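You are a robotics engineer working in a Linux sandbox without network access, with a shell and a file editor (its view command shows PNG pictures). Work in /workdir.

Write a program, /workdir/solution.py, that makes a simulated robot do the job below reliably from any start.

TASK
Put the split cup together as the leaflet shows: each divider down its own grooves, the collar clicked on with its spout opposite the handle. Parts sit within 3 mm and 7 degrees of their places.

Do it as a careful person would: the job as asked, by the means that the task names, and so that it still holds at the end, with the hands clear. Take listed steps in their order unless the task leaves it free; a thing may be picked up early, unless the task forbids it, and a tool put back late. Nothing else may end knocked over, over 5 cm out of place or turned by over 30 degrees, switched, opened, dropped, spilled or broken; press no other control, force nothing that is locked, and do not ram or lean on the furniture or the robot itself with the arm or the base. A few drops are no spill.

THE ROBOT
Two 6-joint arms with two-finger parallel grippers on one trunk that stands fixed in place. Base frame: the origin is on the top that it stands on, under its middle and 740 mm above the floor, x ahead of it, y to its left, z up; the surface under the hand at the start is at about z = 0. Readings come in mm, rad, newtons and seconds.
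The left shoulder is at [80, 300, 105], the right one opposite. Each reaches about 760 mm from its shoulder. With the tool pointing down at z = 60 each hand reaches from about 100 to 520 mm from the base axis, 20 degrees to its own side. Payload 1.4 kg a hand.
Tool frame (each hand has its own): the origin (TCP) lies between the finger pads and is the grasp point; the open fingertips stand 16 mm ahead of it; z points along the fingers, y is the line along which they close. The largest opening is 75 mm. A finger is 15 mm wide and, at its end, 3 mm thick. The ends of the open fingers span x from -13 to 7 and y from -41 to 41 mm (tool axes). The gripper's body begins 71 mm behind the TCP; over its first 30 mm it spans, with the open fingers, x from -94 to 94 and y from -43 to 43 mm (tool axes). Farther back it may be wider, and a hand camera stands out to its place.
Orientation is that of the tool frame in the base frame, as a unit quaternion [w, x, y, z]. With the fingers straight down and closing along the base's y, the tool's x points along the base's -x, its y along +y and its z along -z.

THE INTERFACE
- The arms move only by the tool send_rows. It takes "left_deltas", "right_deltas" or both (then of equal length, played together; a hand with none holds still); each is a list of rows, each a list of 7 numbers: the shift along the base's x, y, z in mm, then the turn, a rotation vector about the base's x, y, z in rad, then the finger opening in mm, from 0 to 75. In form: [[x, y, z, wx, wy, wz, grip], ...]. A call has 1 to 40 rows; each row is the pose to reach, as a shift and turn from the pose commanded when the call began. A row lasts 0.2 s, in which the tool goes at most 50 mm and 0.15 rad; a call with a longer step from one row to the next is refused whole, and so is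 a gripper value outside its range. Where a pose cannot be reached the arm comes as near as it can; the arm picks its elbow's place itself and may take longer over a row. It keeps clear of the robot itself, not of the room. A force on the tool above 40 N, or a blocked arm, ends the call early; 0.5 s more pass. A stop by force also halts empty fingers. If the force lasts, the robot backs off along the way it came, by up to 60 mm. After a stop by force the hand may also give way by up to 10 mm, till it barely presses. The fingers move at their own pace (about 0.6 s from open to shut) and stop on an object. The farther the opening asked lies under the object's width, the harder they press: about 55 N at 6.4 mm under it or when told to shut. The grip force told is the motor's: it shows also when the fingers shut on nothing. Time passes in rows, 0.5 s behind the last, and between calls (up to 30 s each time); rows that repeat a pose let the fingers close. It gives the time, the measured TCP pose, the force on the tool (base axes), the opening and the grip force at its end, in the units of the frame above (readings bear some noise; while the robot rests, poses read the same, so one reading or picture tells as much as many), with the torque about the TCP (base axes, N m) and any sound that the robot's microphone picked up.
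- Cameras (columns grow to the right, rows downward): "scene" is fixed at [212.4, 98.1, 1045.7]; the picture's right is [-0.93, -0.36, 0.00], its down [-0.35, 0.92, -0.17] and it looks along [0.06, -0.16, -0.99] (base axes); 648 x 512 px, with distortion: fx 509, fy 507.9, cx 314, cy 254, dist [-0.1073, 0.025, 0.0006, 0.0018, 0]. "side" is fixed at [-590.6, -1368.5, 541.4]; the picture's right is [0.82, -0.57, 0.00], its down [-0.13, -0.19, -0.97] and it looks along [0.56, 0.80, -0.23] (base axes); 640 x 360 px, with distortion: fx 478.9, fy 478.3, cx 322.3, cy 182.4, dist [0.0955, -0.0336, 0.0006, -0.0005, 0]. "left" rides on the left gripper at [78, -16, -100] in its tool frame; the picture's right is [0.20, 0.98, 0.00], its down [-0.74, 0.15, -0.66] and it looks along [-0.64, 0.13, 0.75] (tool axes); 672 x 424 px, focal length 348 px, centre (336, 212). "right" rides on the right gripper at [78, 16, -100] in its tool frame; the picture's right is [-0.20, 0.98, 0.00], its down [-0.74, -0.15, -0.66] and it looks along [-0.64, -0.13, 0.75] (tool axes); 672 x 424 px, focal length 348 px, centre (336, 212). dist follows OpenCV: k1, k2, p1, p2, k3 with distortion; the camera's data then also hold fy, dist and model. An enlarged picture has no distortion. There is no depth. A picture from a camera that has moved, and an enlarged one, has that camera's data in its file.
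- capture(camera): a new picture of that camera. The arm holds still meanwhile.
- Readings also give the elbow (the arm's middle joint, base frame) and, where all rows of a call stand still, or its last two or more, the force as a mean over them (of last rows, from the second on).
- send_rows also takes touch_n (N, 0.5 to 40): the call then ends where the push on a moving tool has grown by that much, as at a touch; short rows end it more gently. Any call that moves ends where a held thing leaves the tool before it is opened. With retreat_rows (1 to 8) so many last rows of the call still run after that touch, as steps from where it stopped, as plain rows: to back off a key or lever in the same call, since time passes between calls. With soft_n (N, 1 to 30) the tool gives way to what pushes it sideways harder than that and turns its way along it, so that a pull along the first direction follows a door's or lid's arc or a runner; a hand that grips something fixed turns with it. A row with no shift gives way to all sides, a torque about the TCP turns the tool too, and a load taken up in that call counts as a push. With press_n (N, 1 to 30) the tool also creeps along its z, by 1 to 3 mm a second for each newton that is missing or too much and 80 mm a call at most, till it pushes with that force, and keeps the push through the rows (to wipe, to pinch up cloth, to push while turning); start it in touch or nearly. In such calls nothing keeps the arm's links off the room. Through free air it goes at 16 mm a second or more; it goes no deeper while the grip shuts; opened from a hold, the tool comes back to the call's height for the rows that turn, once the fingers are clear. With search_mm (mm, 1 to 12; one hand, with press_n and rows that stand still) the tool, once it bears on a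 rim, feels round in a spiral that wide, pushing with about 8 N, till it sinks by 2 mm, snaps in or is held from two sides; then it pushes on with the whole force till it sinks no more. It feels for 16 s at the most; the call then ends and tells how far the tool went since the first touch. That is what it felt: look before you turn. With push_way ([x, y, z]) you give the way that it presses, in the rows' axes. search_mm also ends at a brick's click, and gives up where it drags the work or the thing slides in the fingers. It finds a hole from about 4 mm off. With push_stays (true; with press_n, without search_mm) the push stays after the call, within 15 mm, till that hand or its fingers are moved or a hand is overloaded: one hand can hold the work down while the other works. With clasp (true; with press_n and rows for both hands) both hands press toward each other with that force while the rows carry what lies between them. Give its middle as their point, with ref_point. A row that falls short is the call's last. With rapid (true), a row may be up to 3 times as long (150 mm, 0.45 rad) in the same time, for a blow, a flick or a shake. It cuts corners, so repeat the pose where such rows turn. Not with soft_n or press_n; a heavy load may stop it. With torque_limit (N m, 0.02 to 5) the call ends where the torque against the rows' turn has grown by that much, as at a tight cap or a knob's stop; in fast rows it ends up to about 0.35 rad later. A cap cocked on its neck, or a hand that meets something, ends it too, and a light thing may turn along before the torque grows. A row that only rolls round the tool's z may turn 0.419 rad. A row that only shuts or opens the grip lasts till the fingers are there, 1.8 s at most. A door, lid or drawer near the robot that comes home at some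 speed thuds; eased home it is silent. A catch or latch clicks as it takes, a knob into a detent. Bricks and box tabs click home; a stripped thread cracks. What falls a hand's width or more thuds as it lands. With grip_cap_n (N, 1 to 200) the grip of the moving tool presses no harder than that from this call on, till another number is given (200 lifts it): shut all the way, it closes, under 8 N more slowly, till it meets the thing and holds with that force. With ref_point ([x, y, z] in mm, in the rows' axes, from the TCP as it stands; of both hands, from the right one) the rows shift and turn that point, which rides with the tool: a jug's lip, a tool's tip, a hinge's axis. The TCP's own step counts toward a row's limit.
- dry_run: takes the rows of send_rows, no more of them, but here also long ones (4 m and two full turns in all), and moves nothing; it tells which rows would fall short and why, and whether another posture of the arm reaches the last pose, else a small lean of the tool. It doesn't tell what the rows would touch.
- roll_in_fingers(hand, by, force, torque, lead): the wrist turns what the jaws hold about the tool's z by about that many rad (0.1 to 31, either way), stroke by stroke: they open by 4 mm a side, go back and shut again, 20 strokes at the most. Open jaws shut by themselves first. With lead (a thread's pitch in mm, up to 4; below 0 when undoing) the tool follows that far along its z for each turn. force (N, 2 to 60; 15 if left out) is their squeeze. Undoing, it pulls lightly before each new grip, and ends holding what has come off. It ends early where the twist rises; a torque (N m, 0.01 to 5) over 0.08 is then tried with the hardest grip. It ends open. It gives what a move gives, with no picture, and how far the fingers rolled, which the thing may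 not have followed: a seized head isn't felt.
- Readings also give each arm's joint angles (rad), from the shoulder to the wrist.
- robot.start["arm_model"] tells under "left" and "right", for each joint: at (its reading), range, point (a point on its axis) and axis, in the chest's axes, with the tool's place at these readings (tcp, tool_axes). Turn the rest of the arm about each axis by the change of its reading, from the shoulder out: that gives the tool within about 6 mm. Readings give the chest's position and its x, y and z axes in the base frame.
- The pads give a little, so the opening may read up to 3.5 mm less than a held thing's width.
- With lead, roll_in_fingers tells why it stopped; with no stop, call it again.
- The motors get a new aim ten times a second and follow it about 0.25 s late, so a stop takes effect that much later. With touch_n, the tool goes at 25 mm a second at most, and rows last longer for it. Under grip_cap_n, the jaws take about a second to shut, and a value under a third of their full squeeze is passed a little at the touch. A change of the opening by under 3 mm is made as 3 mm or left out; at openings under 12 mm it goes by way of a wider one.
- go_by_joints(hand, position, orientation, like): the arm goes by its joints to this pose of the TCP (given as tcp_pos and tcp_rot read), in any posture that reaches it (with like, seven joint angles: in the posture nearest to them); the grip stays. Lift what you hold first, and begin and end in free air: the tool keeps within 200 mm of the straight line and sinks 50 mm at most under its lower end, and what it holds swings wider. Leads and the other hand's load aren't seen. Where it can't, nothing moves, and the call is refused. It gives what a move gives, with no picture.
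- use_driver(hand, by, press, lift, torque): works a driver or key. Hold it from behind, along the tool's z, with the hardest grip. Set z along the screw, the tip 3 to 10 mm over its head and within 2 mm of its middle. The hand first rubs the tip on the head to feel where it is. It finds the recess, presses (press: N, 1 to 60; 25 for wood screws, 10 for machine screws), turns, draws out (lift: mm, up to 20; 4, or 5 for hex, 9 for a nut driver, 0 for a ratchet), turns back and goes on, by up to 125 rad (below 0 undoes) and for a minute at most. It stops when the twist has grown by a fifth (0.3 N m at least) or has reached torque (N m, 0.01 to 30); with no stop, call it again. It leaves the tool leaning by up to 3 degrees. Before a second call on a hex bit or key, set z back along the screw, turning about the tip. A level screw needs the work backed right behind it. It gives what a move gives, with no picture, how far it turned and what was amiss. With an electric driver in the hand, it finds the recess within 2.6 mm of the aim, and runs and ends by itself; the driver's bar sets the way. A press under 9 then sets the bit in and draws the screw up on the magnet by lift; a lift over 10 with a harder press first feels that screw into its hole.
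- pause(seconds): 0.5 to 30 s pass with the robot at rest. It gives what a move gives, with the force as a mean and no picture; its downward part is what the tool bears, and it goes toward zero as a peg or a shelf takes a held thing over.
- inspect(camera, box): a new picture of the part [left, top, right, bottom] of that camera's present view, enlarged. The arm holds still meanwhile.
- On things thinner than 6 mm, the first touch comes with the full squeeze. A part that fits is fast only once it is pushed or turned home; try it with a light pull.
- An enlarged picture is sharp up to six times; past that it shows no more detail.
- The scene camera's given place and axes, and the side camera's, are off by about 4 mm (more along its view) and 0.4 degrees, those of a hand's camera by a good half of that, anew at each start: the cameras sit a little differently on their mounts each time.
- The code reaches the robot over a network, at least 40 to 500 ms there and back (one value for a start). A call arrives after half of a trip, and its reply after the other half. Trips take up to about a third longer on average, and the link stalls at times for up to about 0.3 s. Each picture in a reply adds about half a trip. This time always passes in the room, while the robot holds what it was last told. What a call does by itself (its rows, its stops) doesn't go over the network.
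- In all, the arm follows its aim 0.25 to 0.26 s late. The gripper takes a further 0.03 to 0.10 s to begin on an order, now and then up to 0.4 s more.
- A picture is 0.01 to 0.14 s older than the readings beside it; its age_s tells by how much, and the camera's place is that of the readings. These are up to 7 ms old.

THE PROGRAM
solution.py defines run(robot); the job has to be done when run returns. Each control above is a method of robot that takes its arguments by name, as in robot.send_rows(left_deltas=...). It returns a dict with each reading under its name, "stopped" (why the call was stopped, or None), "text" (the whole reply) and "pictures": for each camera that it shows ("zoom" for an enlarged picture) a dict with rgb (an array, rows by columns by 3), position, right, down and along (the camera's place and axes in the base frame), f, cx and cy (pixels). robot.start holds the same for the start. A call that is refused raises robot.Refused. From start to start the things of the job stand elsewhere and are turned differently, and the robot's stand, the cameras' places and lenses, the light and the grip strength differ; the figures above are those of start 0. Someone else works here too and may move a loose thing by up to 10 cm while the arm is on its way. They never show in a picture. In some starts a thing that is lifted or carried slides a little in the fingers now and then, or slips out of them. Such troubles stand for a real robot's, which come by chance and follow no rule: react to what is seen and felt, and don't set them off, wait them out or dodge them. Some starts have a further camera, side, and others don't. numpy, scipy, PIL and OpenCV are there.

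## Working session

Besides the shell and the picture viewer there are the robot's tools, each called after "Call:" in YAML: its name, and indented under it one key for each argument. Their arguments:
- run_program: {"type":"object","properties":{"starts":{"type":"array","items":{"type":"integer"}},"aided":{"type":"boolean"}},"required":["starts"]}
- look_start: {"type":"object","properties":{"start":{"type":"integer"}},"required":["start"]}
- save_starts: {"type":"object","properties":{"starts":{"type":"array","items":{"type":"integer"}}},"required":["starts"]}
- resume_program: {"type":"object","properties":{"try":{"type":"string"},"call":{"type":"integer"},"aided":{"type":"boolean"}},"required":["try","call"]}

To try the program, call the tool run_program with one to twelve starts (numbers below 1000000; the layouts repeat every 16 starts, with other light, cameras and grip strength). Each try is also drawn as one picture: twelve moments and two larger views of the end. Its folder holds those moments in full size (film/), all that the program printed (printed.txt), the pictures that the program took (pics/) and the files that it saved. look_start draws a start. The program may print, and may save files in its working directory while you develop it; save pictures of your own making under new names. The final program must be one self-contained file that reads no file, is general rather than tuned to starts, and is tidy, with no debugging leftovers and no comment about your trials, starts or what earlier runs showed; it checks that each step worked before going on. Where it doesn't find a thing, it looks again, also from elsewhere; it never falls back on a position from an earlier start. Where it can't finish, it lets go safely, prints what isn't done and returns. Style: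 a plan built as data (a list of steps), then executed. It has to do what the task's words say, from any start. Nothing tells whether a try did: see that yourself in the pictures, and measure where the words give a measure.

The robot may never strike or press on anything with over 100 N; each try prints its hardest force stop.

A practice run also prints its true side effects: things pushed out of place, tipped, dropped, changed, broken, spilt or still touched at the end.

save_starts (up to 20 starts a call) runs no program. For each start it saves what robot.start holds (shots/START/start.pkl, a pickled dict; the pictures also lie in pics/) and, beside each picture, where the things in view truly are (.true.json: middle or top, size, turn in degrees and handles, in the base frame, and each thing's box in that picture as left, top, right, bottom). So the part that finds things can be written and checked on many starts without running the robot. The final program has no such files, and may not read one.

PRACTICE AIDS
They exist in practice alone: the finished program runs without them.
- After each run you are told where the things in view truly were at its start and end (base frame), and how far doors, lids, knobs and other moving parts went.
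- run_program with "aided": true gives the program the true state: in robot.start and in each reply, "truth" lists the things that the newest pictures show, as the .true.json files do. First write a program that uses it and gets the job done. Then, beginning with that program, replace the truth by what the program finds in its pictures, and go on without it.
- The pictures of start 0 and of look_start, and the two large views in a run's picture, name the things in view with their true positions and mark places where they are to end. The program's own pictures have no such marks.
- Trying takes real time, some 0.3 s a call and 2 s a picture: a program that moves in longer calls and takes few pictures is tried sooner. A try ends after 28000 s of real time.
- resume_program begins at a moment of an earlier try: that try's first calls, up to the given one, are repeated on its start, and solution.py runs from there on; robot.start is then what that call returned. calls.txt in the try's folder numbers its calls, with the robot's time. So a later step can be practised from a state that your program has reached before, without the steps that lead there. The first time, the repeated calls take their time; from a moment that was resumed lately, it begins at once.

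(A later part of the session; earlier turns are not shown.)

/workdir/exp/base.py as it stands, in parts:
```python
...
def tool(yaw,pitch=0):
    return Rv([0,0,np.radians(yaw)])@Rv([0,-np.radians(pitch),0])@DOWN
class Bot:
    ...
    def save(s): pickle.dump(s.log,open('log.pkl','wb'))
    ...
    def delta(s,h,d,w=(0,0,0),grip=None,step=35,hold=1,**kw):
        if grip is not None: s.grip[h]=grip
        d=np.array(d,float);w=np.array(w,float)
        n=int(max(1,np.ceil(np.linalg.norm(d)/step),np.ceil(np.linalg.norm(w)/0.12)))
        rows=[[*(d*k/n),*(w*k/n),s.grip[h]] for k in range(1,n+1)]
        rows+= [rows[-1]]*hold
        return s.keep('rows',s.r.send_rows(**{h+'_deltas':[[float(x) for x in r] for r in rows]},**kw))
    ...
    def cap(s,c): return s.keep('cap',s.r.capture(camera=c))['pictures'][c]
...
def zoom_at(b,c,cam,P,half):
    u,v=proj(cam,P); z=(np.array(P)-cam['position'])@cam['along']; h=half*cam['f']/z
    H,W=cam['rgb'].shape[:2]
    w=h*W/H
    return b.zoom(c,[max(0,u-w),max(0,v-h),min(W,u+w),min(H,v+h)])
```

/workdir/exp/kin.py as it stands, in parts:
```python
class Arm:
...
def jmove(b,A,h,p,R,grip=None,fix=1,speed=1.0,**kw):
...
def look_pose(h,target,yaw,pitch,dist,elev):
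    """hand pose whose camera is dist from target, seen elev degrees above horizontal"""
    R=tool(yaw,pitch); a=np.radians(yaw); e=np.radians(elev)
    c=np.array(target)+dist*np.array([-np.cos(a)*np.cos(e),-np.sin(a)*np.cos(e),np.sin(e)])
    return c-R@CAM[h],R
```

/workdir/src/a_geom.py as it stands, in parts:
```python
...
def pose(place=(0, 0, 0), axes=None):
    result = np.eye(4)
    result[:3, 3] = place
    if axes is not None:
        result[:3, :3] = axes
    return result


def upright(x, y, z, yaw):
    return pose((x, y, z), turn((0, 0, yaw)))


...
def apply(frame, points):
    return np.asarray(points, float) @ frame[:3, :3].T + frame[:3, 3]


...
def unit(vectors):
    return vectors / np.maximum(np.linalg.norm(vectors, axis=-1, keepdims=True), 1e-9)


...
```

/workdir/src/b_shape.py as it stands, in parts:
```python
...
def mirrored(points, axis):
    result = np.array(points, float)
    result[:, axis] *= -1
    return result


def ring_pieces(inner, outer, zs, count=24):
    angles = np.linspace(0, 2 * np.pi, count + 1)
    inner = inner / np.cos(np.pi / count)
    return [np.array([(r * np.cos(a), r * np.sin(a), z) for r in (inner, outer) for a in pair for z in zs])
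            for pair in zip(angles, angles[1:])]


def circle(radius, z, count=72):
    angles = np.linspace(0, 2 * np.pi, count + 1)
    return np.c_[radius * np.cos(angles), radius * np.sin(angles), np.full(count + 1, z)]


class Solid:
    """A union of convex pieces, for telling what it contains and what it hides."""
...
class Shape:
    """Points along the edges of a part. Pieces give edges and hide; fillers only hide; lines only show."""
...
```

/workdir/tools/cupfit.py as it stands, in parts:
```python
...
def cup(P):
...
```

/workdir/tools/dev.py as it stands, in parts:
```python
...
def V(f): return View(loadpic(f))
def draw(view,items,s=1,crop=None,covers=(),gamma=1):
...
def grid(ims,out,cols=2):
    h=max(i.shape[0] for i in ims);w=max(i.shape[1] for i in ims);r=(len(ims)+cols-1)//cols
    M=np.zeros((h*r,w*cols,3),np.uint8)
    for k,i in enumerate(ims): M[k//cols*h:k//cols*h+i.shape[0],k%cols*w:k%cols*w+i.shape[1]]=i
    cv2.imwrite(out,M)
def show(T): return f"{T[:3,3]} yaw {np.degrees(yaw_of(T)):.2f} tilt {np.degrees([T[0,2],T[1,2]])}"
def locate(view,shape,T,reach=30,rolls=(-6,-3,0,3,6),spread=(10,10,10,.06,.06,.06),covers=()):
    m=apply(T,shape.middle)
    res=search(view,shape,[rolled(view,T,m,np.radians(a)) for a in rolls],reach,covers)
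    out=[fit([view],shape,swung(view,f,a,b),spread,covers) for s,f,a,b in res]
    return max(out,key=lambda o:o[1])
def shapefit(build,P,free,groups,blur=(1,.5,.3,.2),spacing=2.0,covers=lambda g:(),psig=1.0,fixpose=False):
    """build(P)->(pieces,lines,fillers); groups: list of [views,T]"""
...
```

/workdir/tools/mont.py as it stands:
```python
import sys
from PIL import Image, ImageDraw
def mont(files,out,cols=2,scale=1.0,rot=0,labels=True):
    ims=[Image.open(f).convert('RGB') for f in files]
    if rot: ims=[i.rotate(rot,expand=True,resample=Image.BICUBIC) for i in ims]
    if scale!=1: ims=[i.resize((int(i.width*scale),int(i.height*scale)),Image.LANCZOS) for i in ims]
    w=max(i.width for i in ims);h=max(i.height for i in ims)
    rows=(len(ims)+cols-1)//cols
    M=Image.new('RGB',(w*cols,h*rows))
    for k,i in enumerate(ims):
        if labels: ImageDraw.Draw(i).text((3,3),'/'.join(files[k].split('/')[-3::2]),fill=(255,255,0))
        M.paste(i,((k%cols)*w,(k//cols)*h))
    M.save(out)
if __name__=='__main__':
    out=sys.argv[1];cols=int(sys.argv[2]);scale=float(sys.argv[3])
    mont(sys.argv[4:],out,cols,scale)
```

View /workdir/v/a.png

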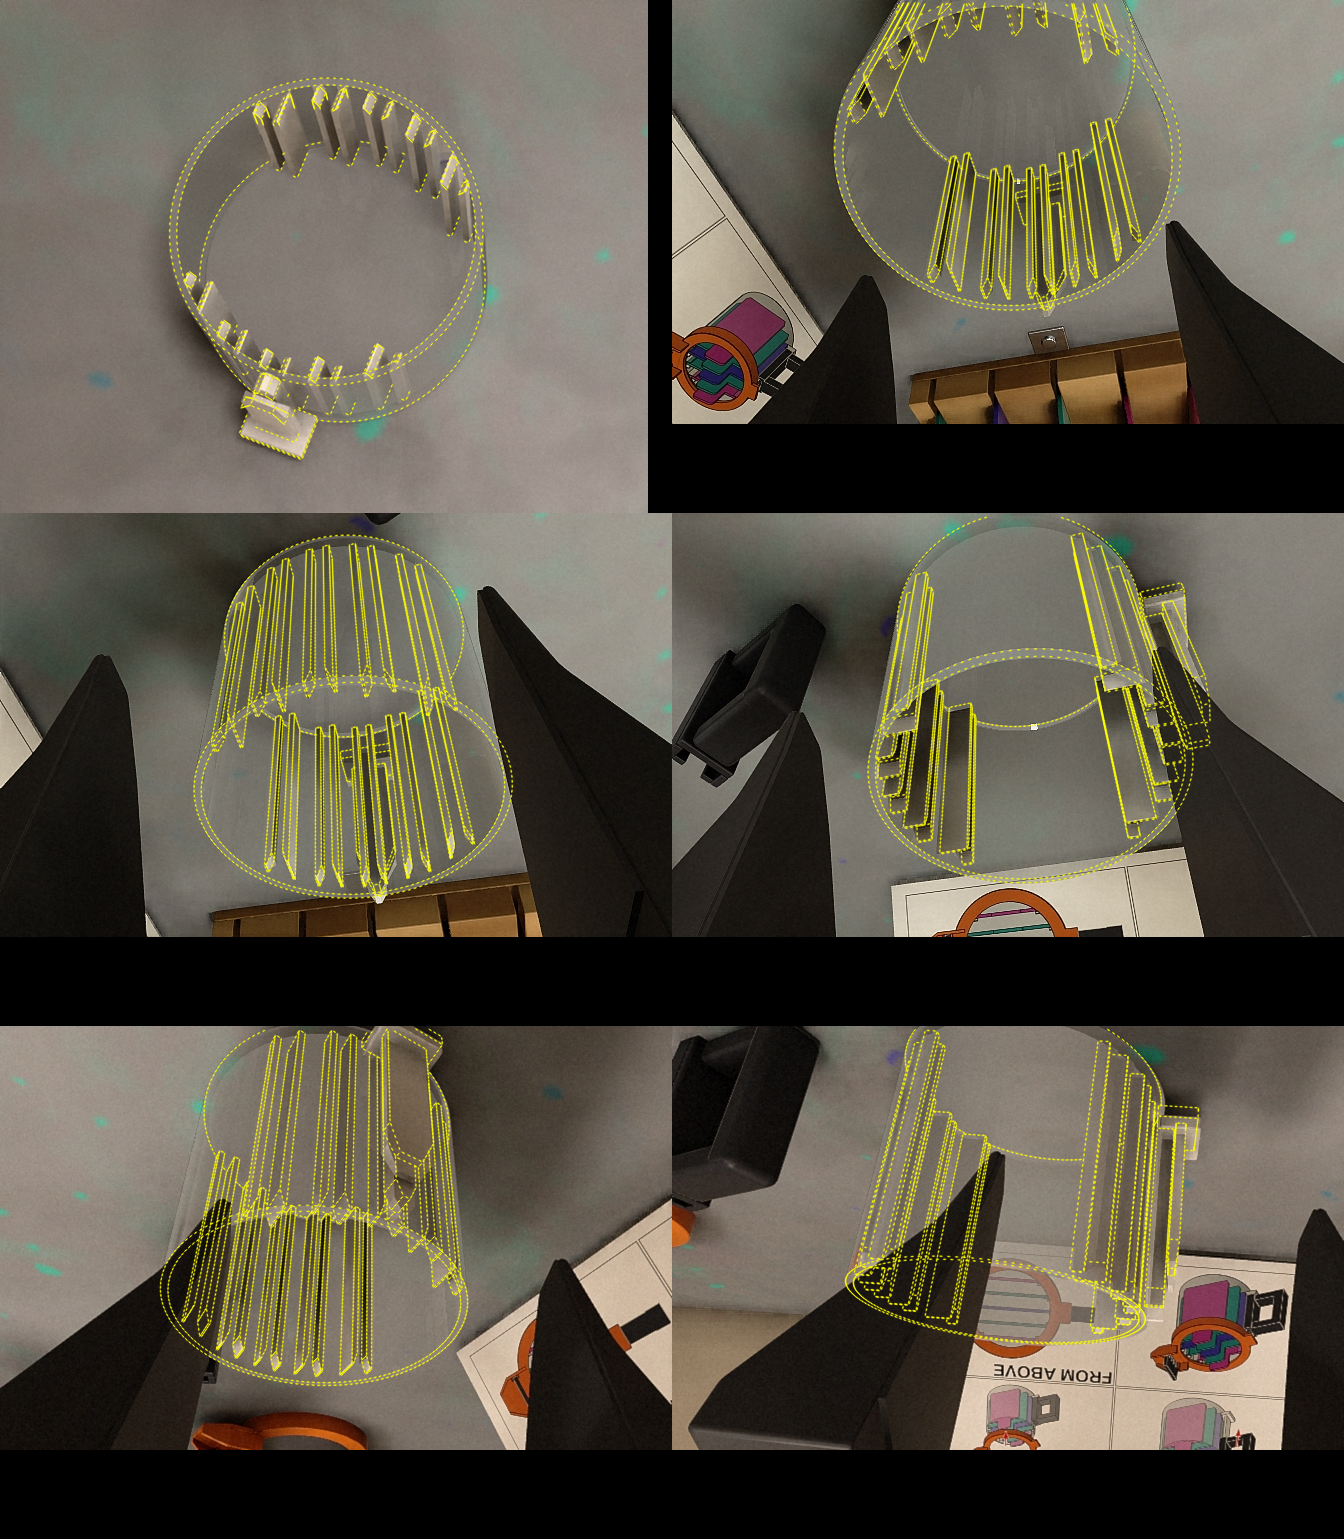

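```bash
cd /workdir; cat > /tmp/t.py <<'E'
__name__='x'
exec(open('/workdir/tools/cupfit.py').read())
R='runs/004_start4/pics/';Ts=pickle.load(open('/tmp/cupT.pkl','rb'))
N=(['runs/001_start0/pics/007_zoom'],[R+'007_zoom',R+'008_zoom',R+'009_zoom'],[R+'013_zoom',R+'014_zoom',R+'015_zoom'],[R+'020_zoom',R+'021_zoom',R+'022_zoom'],[R+'034_zoom',R+'035_zoom',R+'036_zoom'],[R+'043_zoom',R+'044_zoom',R+'045_zoom'])
G=[[[V(n) for n in names],T] for names,T in zip(N,Ts)]
P.update(nz=86,nzt=93,hz=68,hzt=78)
P=shapefit(cup,P,[k for k in P if k not in('H','fx0','fl')],G,blur=(1.5,1,.7,.5,.3,.2,.15),psig=2,spacing=1.5)
for g in G: print(show(g[1]))
sh=Shape(*cup(P),spacing=1.5)
grid([draw(G[i][0][j],[(sh,G[i][1])],gamma=.9) for i,j in((2,1),(4,1),(5,2),(3,1))],'v/a.png')
E
python3 /tmp/t.py
```

```text
e0=45.22(0.02) e1=41.60(0.02) e2=30.11(0.01) pitch=17.38(0.01) gi=2.04(0.00) go=4.58(0.01) gt=4.64(0.01) zs=87.13(0.03) zt=91.27(0.02) ri=51.15(0.02) ro=54.27(0.02) rb=54.30(0.02) into=1.50(0.01) nx=59.45(0.03) ny=3.60(0.02) nz=90.13(0.05) nyt=1.07(0.03) nzt=94.80(0.05) hx0=59.35(0.03) hx1=63.55(0.03) hy=8.18(0.01) hz=73.78(0.05) hx0t=60.19(0.04) hx1t=60.14(0.04) hyt=5.71(0.08) hzt=78.99(0.06) fx=69.58(0.04) fy=12.21(0.03) f0=12.79(0.07) f1=17.79(0.05)
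[0.71 0.72 0.75 0.74 0.73 0.79 0.7  0.66 0.63 0.77 0.67 0.58 0.58 0.54 0.64 0.55]
[342.71 -57.1  -22.78] yaw -89.76 tilt [ 0.11 -0.15]
[336.93 -53.17  -1.23] yaw -86.79 tilt [ 1.54 -1.22]
[333.2  -52.31  -0.25] yaw -87.20 tilt [ 1.61 -1.25]
[336.4  -53.25  -1.42] yaw -86.89 tilt [ 1.76 -1.13]
[332.62 -71.49  -4.95] yaw -89.93 tilt [3.1  1.94]
[341.18 -61.11  -8.9 ] yaw -90.13 tilt [3.5  1.42]
```

View /workdir/v/a.png

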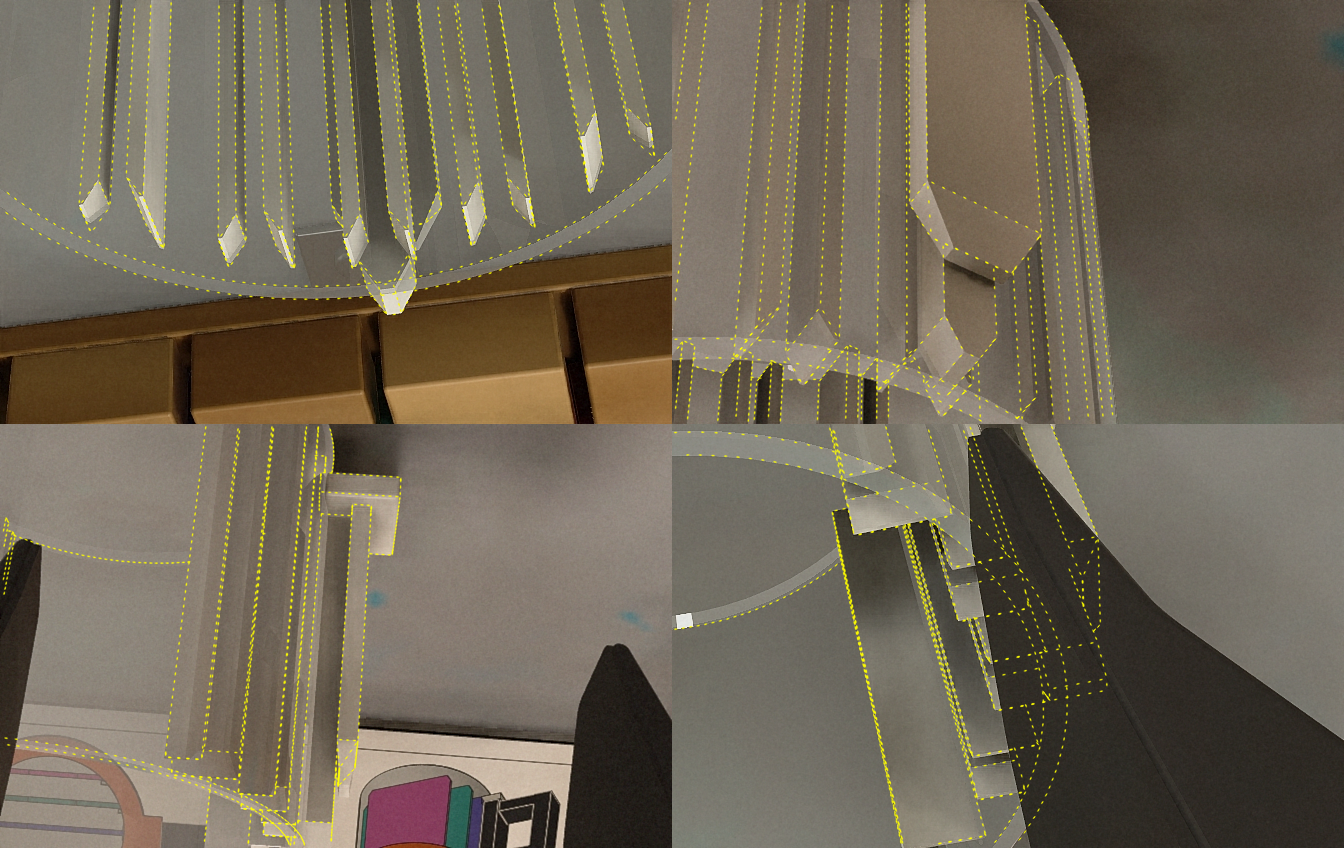

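```bash
cd /workdir; cat > exp/e3.py <<'E'
def run(robot):
    b=Bot(robot); A={h:Arm(robot.start,h) for h in('left','right')}
    def shot(h,pts):
        c=b.cap(h)
        for P,half in pts: zoom_at(b,h,c,P,half)
    # handle of start 0 at 428,-196
    H=np.array([428,-196,35.])
    for yaw,pi,d,el in[(-55+180-20,0,150,58),(35,0,150,55),(-30,5,150,55),(35,25,170,30)]:
        jmove(b,A,'right',[400,-250,140],tool(yaw,pi),fix=0)
        p,R=look_pose('right',H,yaw,pi,d+50,el)
        jmove(b,A,'right',p,R); shot('right',[(H,50),(H+[-12,17,25],22)])
    jmove(b,A,'right',[330,-300,140],tool(35,5),fix=0)
    # rack from left hand
    for p,yaw,pi in[([357,260,150],-90,15),([300,215,150],-45,15),([200,180,130],0,20)]:
        jmove(b,A,'left',p,tool(yaw,pi)); shot('left',[([357,180,60],90),([273,180,60],65)])
    # fingers
    jmove(b,A,'left',[230,60,140],tool(0,0))
    jmove(b,A,'right',[230,-60,120],tool(90,45))
    shot('right',[([230,60,170],90)])
    b.delta('left',[0,0,0],grip=0,hold=3)
    shot('right',[([230,60,170],90)]); b.cap('left')
    jmove(b,A,'left',[230,60,140],tool(-90,0))
    shot('right',[([230,60,170],90)])
    b.delta('left',[0,0,0],grip=75,hold=3)
    shot('right',[([230,60,170],90)]); b.cap('left')
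    b.delta('left',[0,0,0],grip=38,hold=3); b.cap('left')
    b.save()
E
cat exp/base.py exp/kin.py exp/e3.py > solution.py
```

```text
(no output)
```

Call:
run_program:
  starts: [0]

```text
start 0: the program ran to its end; ended at 51 s after 60 calls; force stops 0; side effects: none; picture: runs/005_start0/film.png
truly, at the start (base frame, mm): purple divider middle [399.0, 180.0, 62.0], turned -90.0 degrees; teal divider middle [357.0, 180.0, 62.0], turned -90.0 degrees; teal divider middle [441.0, 180.0, 62.0], turned -90.0 degrees; pink divider middle [273.0, 180.0, 62.0], turned -90.0 degrees; pink divider middle [315.0, 180.0, 62.0], turned -90.0 degrees; black handle middle [428.0, -196.0, 32.0], turned -55.0 degrees; flow comb middle [278.0, -350.0, 24.0], turned 0.0 degrees; spout collar middle [524.0, -347.0, 14.0], turned -130.0 degrees; split cup middle [338.0, -52.0, 48.0], turned -90.0 degrees; cup leaflet middle [652.0, 13.0, 133.0], turned -90.0 degrees
truly, at the end (base frame, mm): purple divider middle [399.0, 180.0, 62.0], turned -90.0 degrees; teal divider middle [357.0, 180.0, 62.0], turned -90.0 degrees; teal divider middle [441.0, 180.0, 62.0], turned -90.0 degrees; pink divider middle [273.0, 180.0, 62.0], turned -90.0 degrees; pink divider middle [315.0, 180.0, 62.0], turned -90.0 degrees; black handle middle [428.0, -196.0, 32.0], turned -55.0 degrees; flow comb middle [278.0, -350.0, 24.0], turned 0.0 degrees; spout collar middle [524.0, -347.0, 14.0], turned -130.0 degrees; split cup middle [334.0, -39.0, 48.0], turned -102.0 degrees; cup leaflet middle [652.0, 13.0, 133.0], turned -90.0 degrees
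jm right [ 400. -250.  140.] err [ 1.6 -1.1 -1.8] [ 0.08  0.66 -0.62] None F [3.7, 0.9, 1.6]
jm right [ 450.7  -218.89  104.61] err [-4.4  -2.01  2.89] [ 0.15 -0.55  0.53] None | [ 2.5   1.19 -0.31] [ 0.22 -0.46  0.21] F [-5.8, -1.6, -2.1]
jm right [ 400. -250.  140.] err [ 1.1  2.  -7.5] [-0.09  1.42  0.53] None F [4.7, 0.7, 0.5]
jm right [ 407.1  -230.17   98.83] err [ 0.7  -3.63  6.47] [ 0.28 -0.51 -0.56] None | [0.1  1.17 2.67] [ 0.14 -0.44  0.17] F [2.2, -0.2, 1.3]
jm right [ 400. -250.  140.] err [ 2.4  4.6 -4.9] [0.19 0.21 0.54] None F [7.3, 0.2, 2.0]
jm right [ 395.49 -195.71  106.01] err [-3.79 -2.79 -0.51] [ 0.1   0.58 -0.64] None | [-3.69 -1.39 -0.11] [ 0.16  0.45 -0.16] F [-3.7, -1.4, -2.7]
jm right [ 400. -250.  140.] err [3.9 2.6 0.8] [0.59 0.21 0.33] None F [1.1, 2.0, -0.7]
jm right [ 373.63 -253.6    87.33] err [0.47 0.5  1.77] [ 0.43 -0.31  0.12] None | [-0.93  0.2  -0.63] [ 0.36 -0.1   0.14] F [2.7, 0.3, 1.6]
jm right [ 330. -300.  140.] err [-2.1  0.2  1.3] [-0.27 -0.74  0.17] None F [-3.8, 0.9, -2.7]
jm left [357. 260. 150.] err [ 2.9  2.6 -1.5] [0.62 0.06 1.05] None | [-0.3  0.4 -0.2] [ 0.05 -0.04 -0.32] F [4.9, 0.4, 1.9]
jm left [300. 215. 150.] err [-2.6 -2.4  1.1] [-0.43  0.45 -1.02] None | [-0.6 -0.4 -0.5] [ 0.12 -0.36 -0.17] F [0.2, -0.4, -0.2]
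jm left [200. 180. 130.] err [ 2.6 -2.2  2.6] [-0.17 -0.04  0.32] None | [-1.5  0.2 -0.7] [ 0.25 -0.04 -0.07] F [0.5, -2.0, 3.4]
jm left [230.  60. 140.] err [ 0.2  4.3 -2.9] [ 0.23 -0.69  0.  ] None | [0.3 0.3 0. ] [ 0.23 -0.11 -0.11] F [-2.1, 2.9, -2.1]
jm right [230. -60. 120.] err [ 4.7 -3.1 -1.7] [-1.16 -0.1  -1.45] None | [-0.6  0.2  0.6] [ 0.08 -0.04  0.51] F [4.3, 2.0, 2.1]
jm left [230.  60. 140.] err [-6.7  6.5  0.8] [ 0.65  0.   23.26] None | [-7.   6.2  0.8] [ 0.65  0.   22.84] F [-1.3, 2.4, -0.7]
```

```bash
cd /workdir; P=runs/005_start0/pics; ls $P | grep png | tr '\n' ' '; F=($(ls $P/*.png | tail -n +5)); python3 tools/mont.py v/a.png 3 0.75 ${F[1]} ${F[2]} ${F[4]} ${F[7]} ${F[8]} ${F[10]} ${F[13]} ${F[16]} ${F[20]} ${F[22]} ${F[24]} ${F[27]}; python3 - <<'E'
import pickle
for l in pickle.load(open('runs/005_start0/log.pkl','rb'))[-12:]:
    print(l['tag'],[x for x in l['text'].split('\n') if 'hand' in x or 'sound' in x])
E
```

```text
000_left.png 000_right.png 000_scene.png 000_side.png 005_right.png 006_zoom.png 007_zoom.png 011_right.png 013_zoom.png 014_zoom.png 018_right.png 019_zoom.png 021_zoom.png 025_right.png 026_zoom.png 028_zoom.png 033_left.png 034_zoom.png 035_zoom.png 038_left.png 039_zoom.png 040_zoom.png 044_left.png 045_zoom.png 046_zoom.png 052_right.png 053_zoom.png 055_right.png 056_zoom.png 057_left.png 061_right.png 062_zoom.png 064_right.png 065_zoom.png 066_left.png 069_left.png zoom []
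cap []
rows ['left hand out of reach, approached as far as the arm can: row 11 (row 11: the arm would meet the other arm; short by 3.0 mm and 0.157 rad)']
rows ['left hand out of reach, approached as far as the arm can: row 1 (row 1: the arm would meet the other arm; short by 2.0 mm and 0.087 rad)']
cap []
zoom []
rows []
cap []
zoom []
cap []
rows []
cap []
```

View /workdir/v/a.png

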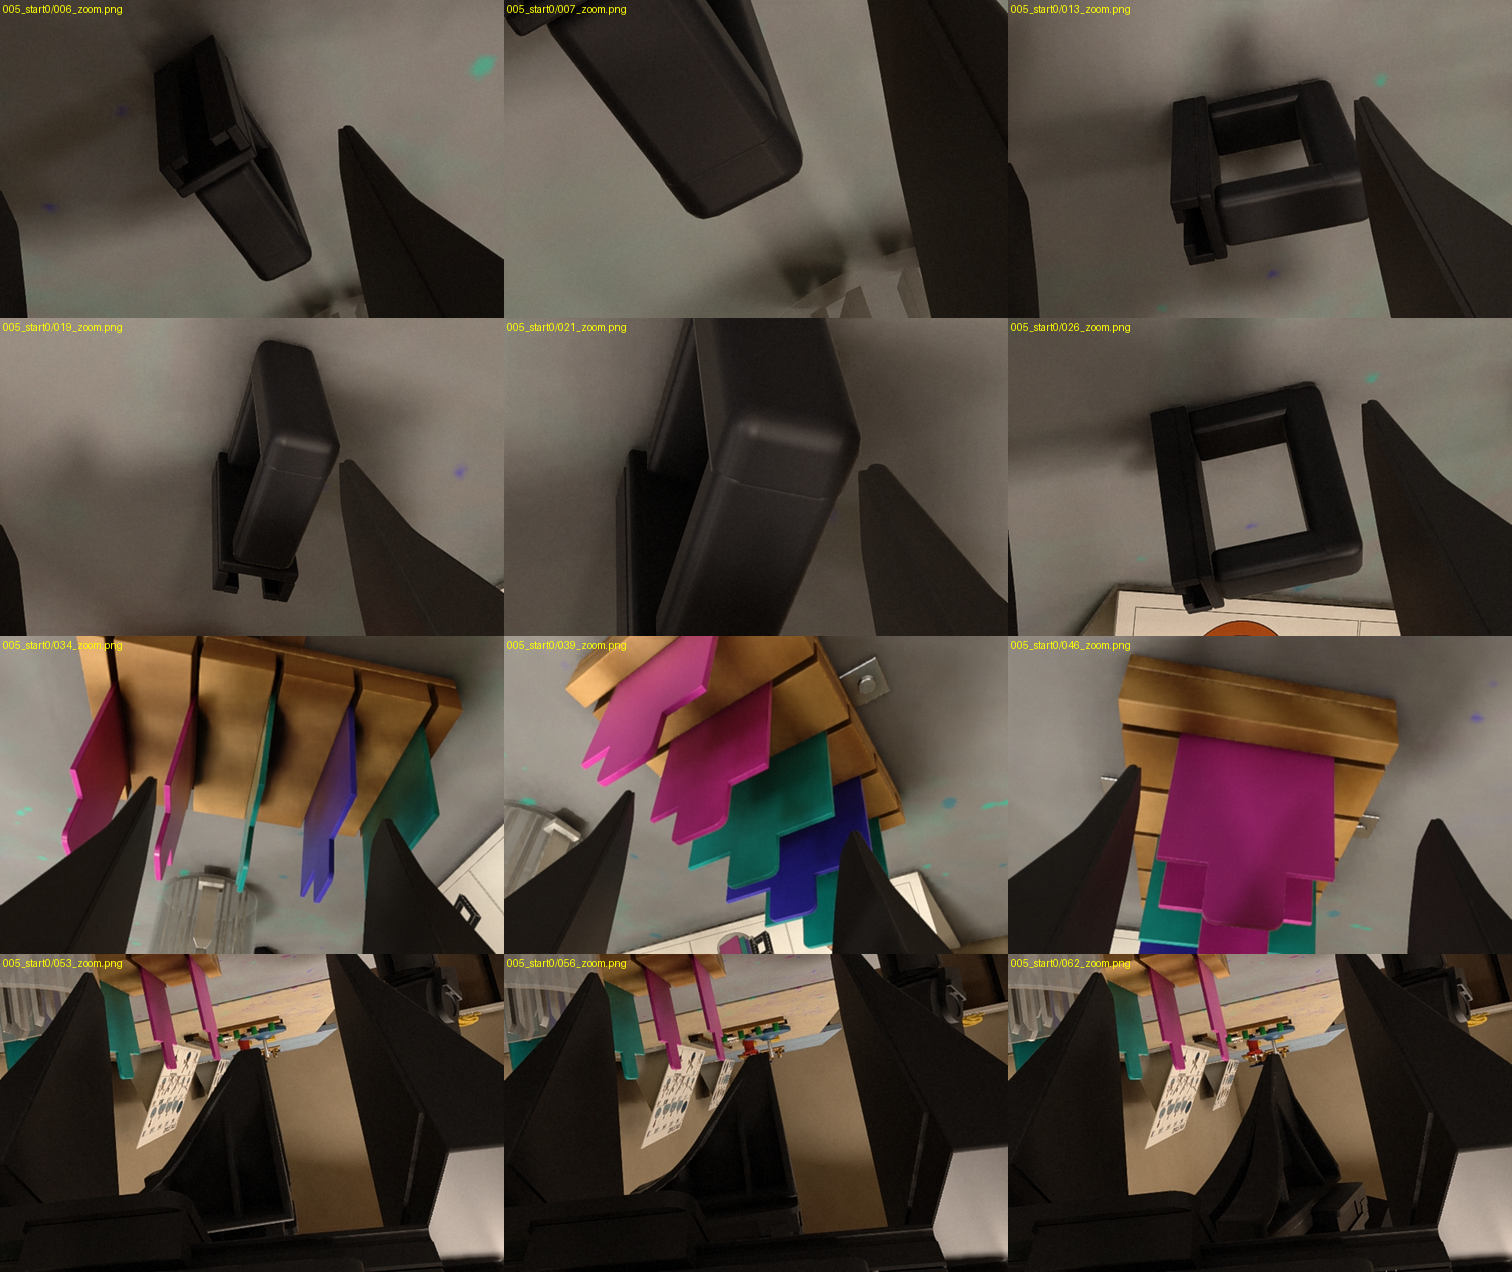

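```bash
cd /workdir; python3 - <<'E'
exec(open('tools/dev.py').read())
P='runs/005_start0/pics/'
ims=[]
for n in ('053_zoom','062_zoom','065_zoom','057_left','069_left','066_left'):
    im=cv2.imread(P+n+'.png'); im=(255*(im/255.)**0.5).astype(np.uint8)
    ims.append(im[::-1,::-1] if 'zoom' in n else im)
grid(ims,'v/a.png',2)
E
```

```text
(no output)
```

View /workdir/v/a.png

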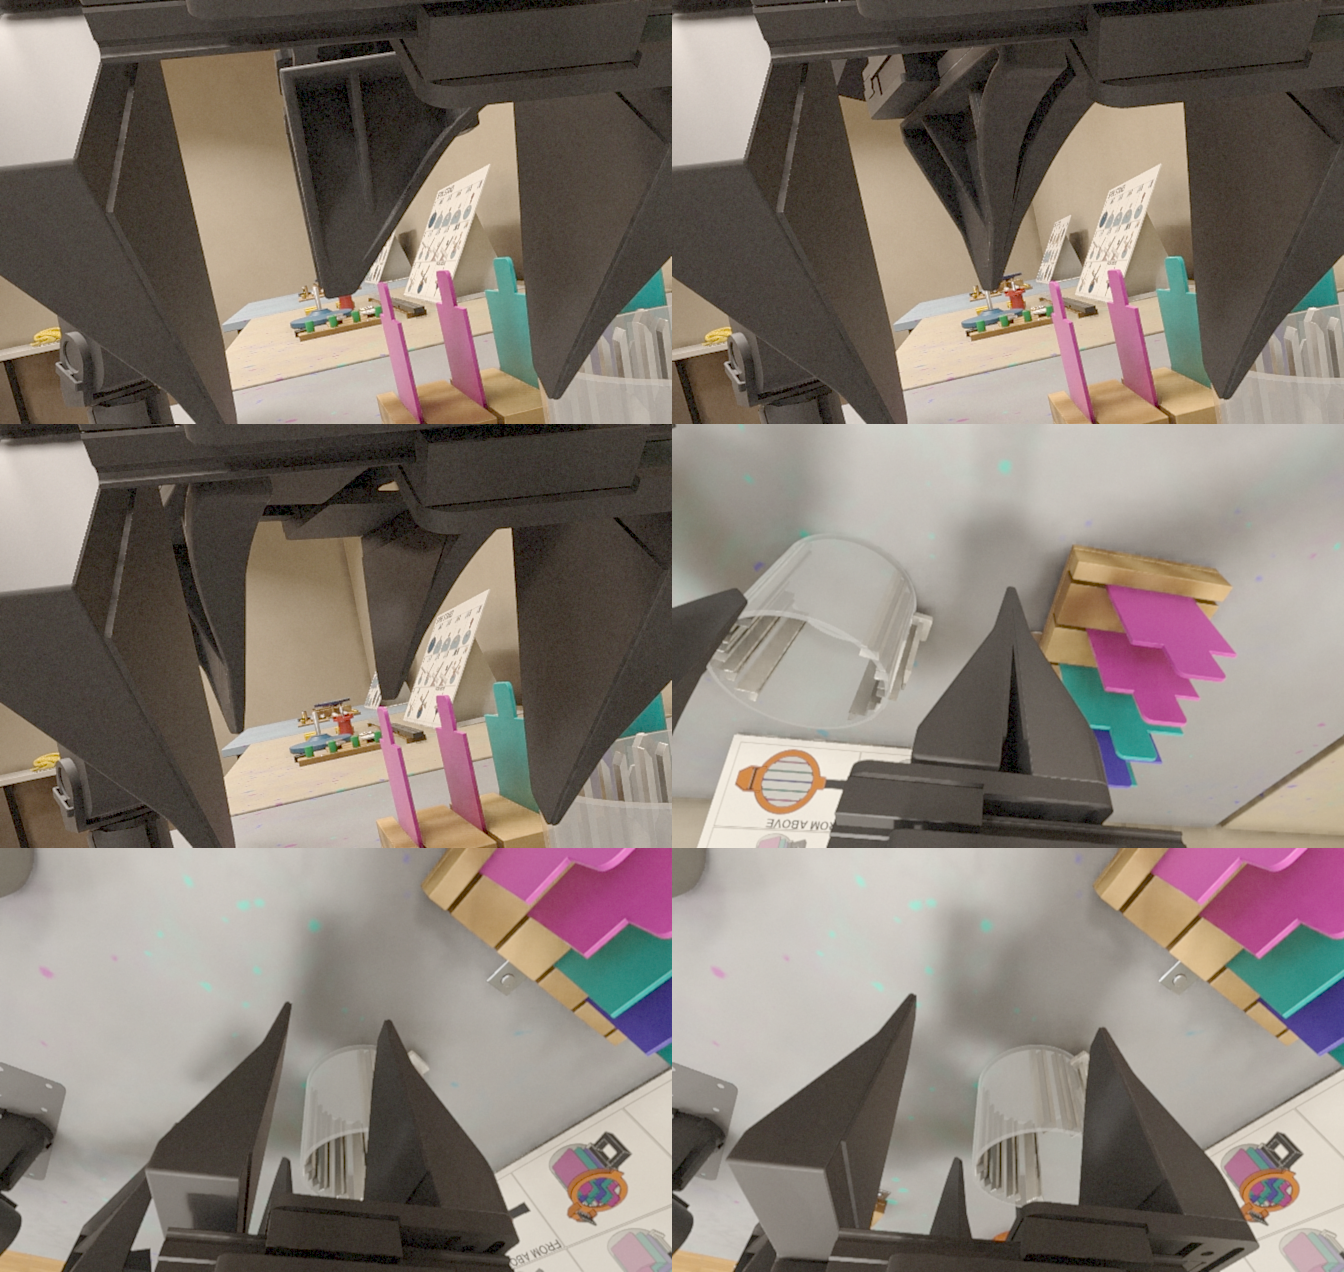

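```bash
cd /workdir; cat >> tools/dev.py <<'E'
def ray(v,px):
    f=(np.array(px,float)-v.centre)/v.focal; return v.eye,unit(v.frame[:3,:3]@np.r_[f,1])
def tri(rays):
    A=sum(np.eye(3)-np.outer(d,d) for o,d in rays);b=sum((np.eye(3)-np.outer(d,d))@o for o,d in rays)
    p=np.linalg.solve(A,b);return p,np.array([np.linalg.norm(np.cross(p-o,d)) for o,d in rays])
def tcp(r,h):
    q=r[h+'_tcp_rot'];return pose(r[h+'_tcp_pos'],Rotation.from_quat([*q[1:],q[0]]).as_matrix())
def onplane(v,px,T,axis,val):
    o,d=ray(v,px);o=apply(inv(T),o);d=T[:3,:3].T@d;return o+d*(val-o[axis])/d[axis]
E
python3 - <<'E'
exec(open('tools/dev.py').read())
P='runs/005_start0/pics/';log=pickle.load(open('runs/005_start0/log.pkl','rb'))
T1=tcp(log[-2],'left');print([l.get('left_width') for l in log[-12:]])
v66,v69,v57=V(P+'066_left'),V(P+'069_left'),V(P+'057_left')
C=inv(T1)@v66.frame;print(C)
for v in(v66,v69,v57): v.frame=C
def t(s,*px):
    R=[]
    for v,w,p in zip((v66,v69,v57),(75,38,0),px):
        if p: o,d=ray(v,p);R.append((o-[0,s*w/2,0],d))
    print(*tri(R))
t(-1,(241,148),(288,155),(339,164));t(-1,(213,192),(265,200),(321,206));t(-1,(58,312),(146,321));t(-1,(153,322),(238,331));t(-1,(72,295),(160,294))
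t(1,(430,180),(388,173),(339,164));t(1,(468,232),(420,222),(363,215));t(1,(550,335),(492,323),(418,311));t(1,(586,398),(517,385),(440,369))
v=V(P+'053_zoom');Tl=tcp([l for l in log if 'left_tcp_pos' in l][-7],'left');print(Tl[:3,3])
for p in[(327,295),(357,293),(308,243),(283,68),(395,57),(380,262),(410,195),(440,150),(478,112),(470,100)]:
    print(p,onplane(v,(671-p[0],423-p[1]),Tl,1,-40),onplane(v,(671-p[0],423-p[1]),Tl,1,-60))
E
```

```text
[None, None, 0.0, 0.0, None, None, 75.0, None, None, None, 38.0, None]
[[   0.2    -0.74   -0.64   78.5 ]
 [   0.98    0.15    0.13  -16.06]
 [   0.     -0.66    0.75 -100.82]
 [   0.      0.      0.      1.  ]]
[ 5.26  0.23 13.04] [0.44 0.62 0.31]
[-1.56 -5.05 -6.44] [0.46 0.59 0.71]
[  0.05 -25.   -57.46] [0.03 0.03]
[  2.72  -4.06 -58.96] [0. 0.]
[  3.63 -22.99 -53.73] [1.2 1.2]
[ 5.52  0.72 12.8 ] [0.31 0.57 0.26]
[  5.69   8.58 -15.  ] [0.45 0.71 0.27]
[  7.2   20.21 -52.01] [1.25 0.87 0.97]
[  4.98  23.33 -66.16] [1.55 0.21 1.67]
[230.4  60.1 140.1]
(327, 295) [ 10.28 -40.     4.53] [ 10.82 -60.     4.38]
(357, 293) [ -0.48 -40.     5.42] [  1.1  -60.     5.19]
(308, 243) [ 14.05 -40.   -14.67] [ 14.23 -60.   -12.96]
(283, 68) [ 13.09 -40.   -75.26] [ 13.37 -60.   -67.7 ]
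(395, 57) [-26.53 -40.   -75.15] [-22.43 -60.   -67.6 ]
(380, 262) [-10.42 -40.    -4.39] [ -7.87 -60.    -3.68]
(410, 195) [-24.82 -40.   -26.66] [-20.89 -60.   -23.8 ]
(440, 150) [-38.1  -40.   -41.17] [-32.89 -60.   -36.91]
(478, 112) [-54.07 -40.   -52.97] [-47.31 -60.   -47.57]
(470, 100) [-51.68 -40.   -57.51] [-45.15 -60.   -51.67]
```

```bash
cd /workdir
cat > tools/parts.py <<'E'
exec(open('/workdir/tools/cupfit.py').read().split("if __name__")[0])
def fingers(w):
    out=[]
    for s in(-1,1):
        tip=box((-7,7),(0,s*3),(16,));kink=box((-18,8),(0,s*7.5),(-8,));root=box((-55,8),(0,s*25),(-57,))
        out+=[np.vstack([tip,kink])+(0,s*w/2,0),np.vstack([kink,root])+(0,s*w/2,0),box((-55,10),(0,s*25),(-57,-72))+(0,s*w/2,0)]
    out.append(box((-50,30),(-60,60),(-62,-100)))
    return Solid(out)
CAMS={h:pose((78,s*16,-100),Rotation.from_matrix(np.array([[-s*.2,.98,0],[-.74,-s*.15,-.66],[-.64,-s*.13,.75]]).T).as_matrix()) for h,s in(('left',-1),('right',1))}
F75=fingers(75)
def own(v,h): return [(F75,v.frame@inv(CAMS[h]),2.0)]
def handle(P):
    g=P.get;c=g('c');w=g('w')
    def bar(xs,zs,axis):
        return np.vstack([box((xs[0]+c*(axis!=0),xs[1]-c*(axis!=0)),(-w,w),(zs[0]+c*(axis!=2),zs[1]-c*(axis!=2))),box(xs,(-w+c,w-c),zs)])
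    side=box((g('xb1'),g('xe')),(g('sy'),g('wy')),(0,g('H')));lip=box((g('xl'),g('xe')),(g('ly'),g('sy')),(0,g('H')))
    pcs=[box((g('xb0'),g('xb1')),(-g('wy'),g('wy')),(0,g('H'))),side,mirrored(side,1),lip,mirrored(lip,1),
      bar((g('x0')+c,g('xb0')),(g('z2'),g('z3')),0),bar((g('x0')+c,g('xb0')),(g('z0'),g('z1')),0),bar((g('x0'),g('x1')),(g('z0')+c,g('z3')-c),2)]
    return pcs,[],[]
PH=dict(c=1.5,w=9,xb0=16,xb1=20,xe=28,xl=24.5,sy=8.7,wy=12,ly=4.2,H=63,x0=-28,x1=-16,z0=0,z1=11,z2=52,z3=63)
def collar(P):
    g=P.get;zf=g('zf')
    wall=box((g('xw0'),g('xw1')),(g('wi'),g('wo')),(zf,g('zw')))
    nose=np.array([(g('xw1'),y,z) for y in(g('wi'),g('wo')) for z in(zf,g('zw'))]+[(g('xn'),y,z) for y in(g('ni'),g('no')) for z in(zf,g('zn'))])
    floor=np.array([(x,s*y,z) for x,y in((g('xw0')+10,g('wo')),(g('xw1'),g('wo')),(g('xe'),g('ye'))) for s in(-1,1) for z in(g('zb'),zf)])
    ribs=[np.array([(g('xs')+s*x,y,z) for y in(g('ry'),g('wi')) for x,z in((g('si'),zf),(g('so'),zf),(g('si'),g('rs')),(g('so'),g('rt')),(g('st'),g('rt')))]) for s in(-1,1)]
    pcs=[floor,box((-g('xt'),-55),(-g('ty'),g('ty')),(g('tz'),g('tzt')))]+[q for p in[wall,nose,*ribs] for q in(p,mirrored(p,1))]
    return pcs,[circle(g('ro'),zf),circle(g('ro'),0),circle(g('ri'),zf),circle(g('ri'),g('zu'))],ring_pieces(g('ri')+.1,g('ro')-.1,(g('zu'),zf))+ring_pieces(54,g('ro')-.1,(0,g('zu')))
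PC=dict(zf=15,zu=12,zb=12,ro=58,ri=44,xw0=39,xw1=72,wi=20,wo=23,zw=28,xn=89,ni=9,no=12,zn=19,xe=90,ye=11,xs=60,si=3,so=6,st=5,ry=15,rs=23,rt=27,xt=68,ty=11,tz=12,tzt=15)
def divider(P):
    g=P.get;h=g('h');t=g('t');c=g('c');b=g('b');bz=g('bz')
    def plate(xz): return np.array([(s*x,y,z) for x,z in xz for s in(-1,1) for y in(-t,t)])
    return [plate([(h-b,0),(h,bz),(h,g('zs'))]),plate([(g('tw'),g('zs')),(g('tw'),g('H')-c),(g('tw')-.3*c,g('H')-.3*c),(g('tw')-c,g('H'))])],[],[]
PD=dict(h=49,t=1.5,c=5,b=3,bz=4,zs=88,tw=15,H=108)
E
cat > /tmp/t.py <<'E'
exec(open('/workdir/tools/parts.py').read())
R='runs/004_start4/pics/';Ts=pickle.load(open('/tmp/cupT.pkl','rb'))
N=([R+'007_zoom',R+'008_zoom',R+'009_zoom'],[R+'013_zoom',R+'014_zoom',R+'015_zoom'],[R+'020_zoom',R+'021_zoom',R+'022_zoom'],[R+'034_zoom',R+'035_zoom',R+'036_zoom'],[R+'043_zoom',R+'044_zoom',R+'045_zoom'])
G=[[[V(n) for n in names],T,None,h] for names,T,h in zip(N,Ts[1:],['right']*3+['left']*2)]
P.update(nz=88,nzt=93,hz=71,hzt=79,ri=50,ro=53,rb=53,H=93,zs=85,zt=89,gi=2,go=4.5,gt=4,nx=58,hx0=58,hx1=62,hx0t=58.7,hx1t=61,f0=12.5,f1=17.5,into=1.5)
P=shapefit(cup,P,[k for k in P if k not in('pitch','fx0')],G,blur=(1,.7,.5,.3,.2,.15),psig=2,spacing=1.5,covers=lambda g:own(g[0][0],g[3]))
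for g in G: print(show(g[1]))
sh=Shape(*collar(PC));T=upright(453,-368,0,np.radians(177))@pose((-11,0,0));ims=[];G=[]
for names in([R+'059_zoom',R+'060_zoom',R+'061_zoom'],[R+'065_zoom',R+'067_zoom']):
    vs=[V(n) for n in names];T1,s=locate(vs[0],sh,T,covers=own(vs[0],'right'));print(show(T1),s);G.append([vs,T1])
PC=shapefit(collar,PC,[k for k in PC if k not in('ro',)],G,blur=(2,1.5,1,.7,.5,.3,.2),psig=2,spacing=1.5,covers=lambda g:own(g[0][0],'right'))
sh=Shape(*collar(PC),spacing=1.5)
for g in G: print(show(g[1]))
grid([draw(G[i][0][j],[(sh,G[i][1])],gamma=.7,covers=own(G[i][0][j],'right')) for i,j in((0,0),(0,1),(1,0),(1,1))],'v/a.png')
E
python3 /tmp/t.py
```

```text
e0=44.20(0.02) e1=40.64(0.01) e2=29.42(0.01) gi=2.01(0.00) go=4.51(0.00) gt=4.51(0.01) fl=3.29(0.05) zs=85.28(0.05) zt=89.31(0.05) ri=49.97(0.01) ro=53.13(0.01) rb=53.09(0.02) into=1.45(0.01) H=93.00(0.05) nx=58.23(0.03) ny=3.48(0.02) nz=88.15(0.07) nyt=1.01(0.04) nzt=92.74(0.07) hx0=58.09(0.02) hx1=62.20(0.02) hy=8.01(0.01) hz=72.20(0.07) hx0t=58.94(0.04) hx1t=59.03(0.05) hyt=5.55(0.09) hzt=77.50(0.08) fx=68.17(0.03) fy=11.94(0.03) f0=12.78(0.07) f1=17.76(0.05)
[0.72 0.76 0.75 0.71 0.81 0.72 0.7  0.79 0.77 0.72 0.6  0.59 0.62 0.65 0.6 ]
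[336.59 -55.19   4.12] yaw -86.78 tilt [ 1.54 -1.24]
[332.94 -56.17   5.15] yaw -87.21 tilt [ 1.62 -1.26]
[333.03 -52.98   4.35] yaw -86.93 tilt [ 1.79 -1.12]
[331.22 -67.57  -0.21] yaw -89.95 tilt [3.12 1.92]
[336.41 -59.89  -5.29] yaw -90.71 tilt [3.54 1.46]
[ 464.2  -367.4     0.73] yaw 179.41 tilt [ 0.2  -1.48] 0.6437324400252558
[ 463.88 -364.2     1.77] yaw -179.87 tilt [ 0.71 -0.23] 0.6301203762424372
zf=13.82(0.11) zu=14.00(0.11) zb=10.61(0.16) ri=44.93(0.02) xw0=44.29(0.06) xw1=71.85(0.04) wi=20.09(0.02) wo=23.00(0.03) zw=27.76(0.13) xn=90.09(0.06) ni=8.82(0.07) no=12.04(0.07) zn=18.07(0.19) xe=89.04(0.06) ye=12.85(0.10) xs=61.98(0.04) si=2.98(0.03) so=5.55(0.03) st=4.76(0.04) ry=16.50(0.03) rs=24.78(0.18) rt=28.00(0.16) xt=66.37(0.17) ty=11.94(0.06) tz=11.36(0.52) tzt=14.84(0.16)
[0.84 0.84 0.85 0.8  0.81]
[ 464.65 -367.18    1.38] yaw 179.84 tilt [ 0.3  -1.02]
[ 464.39 -363.65    1.64] yaw 179.79 tilt [ 0.33 -1.1 ]
```

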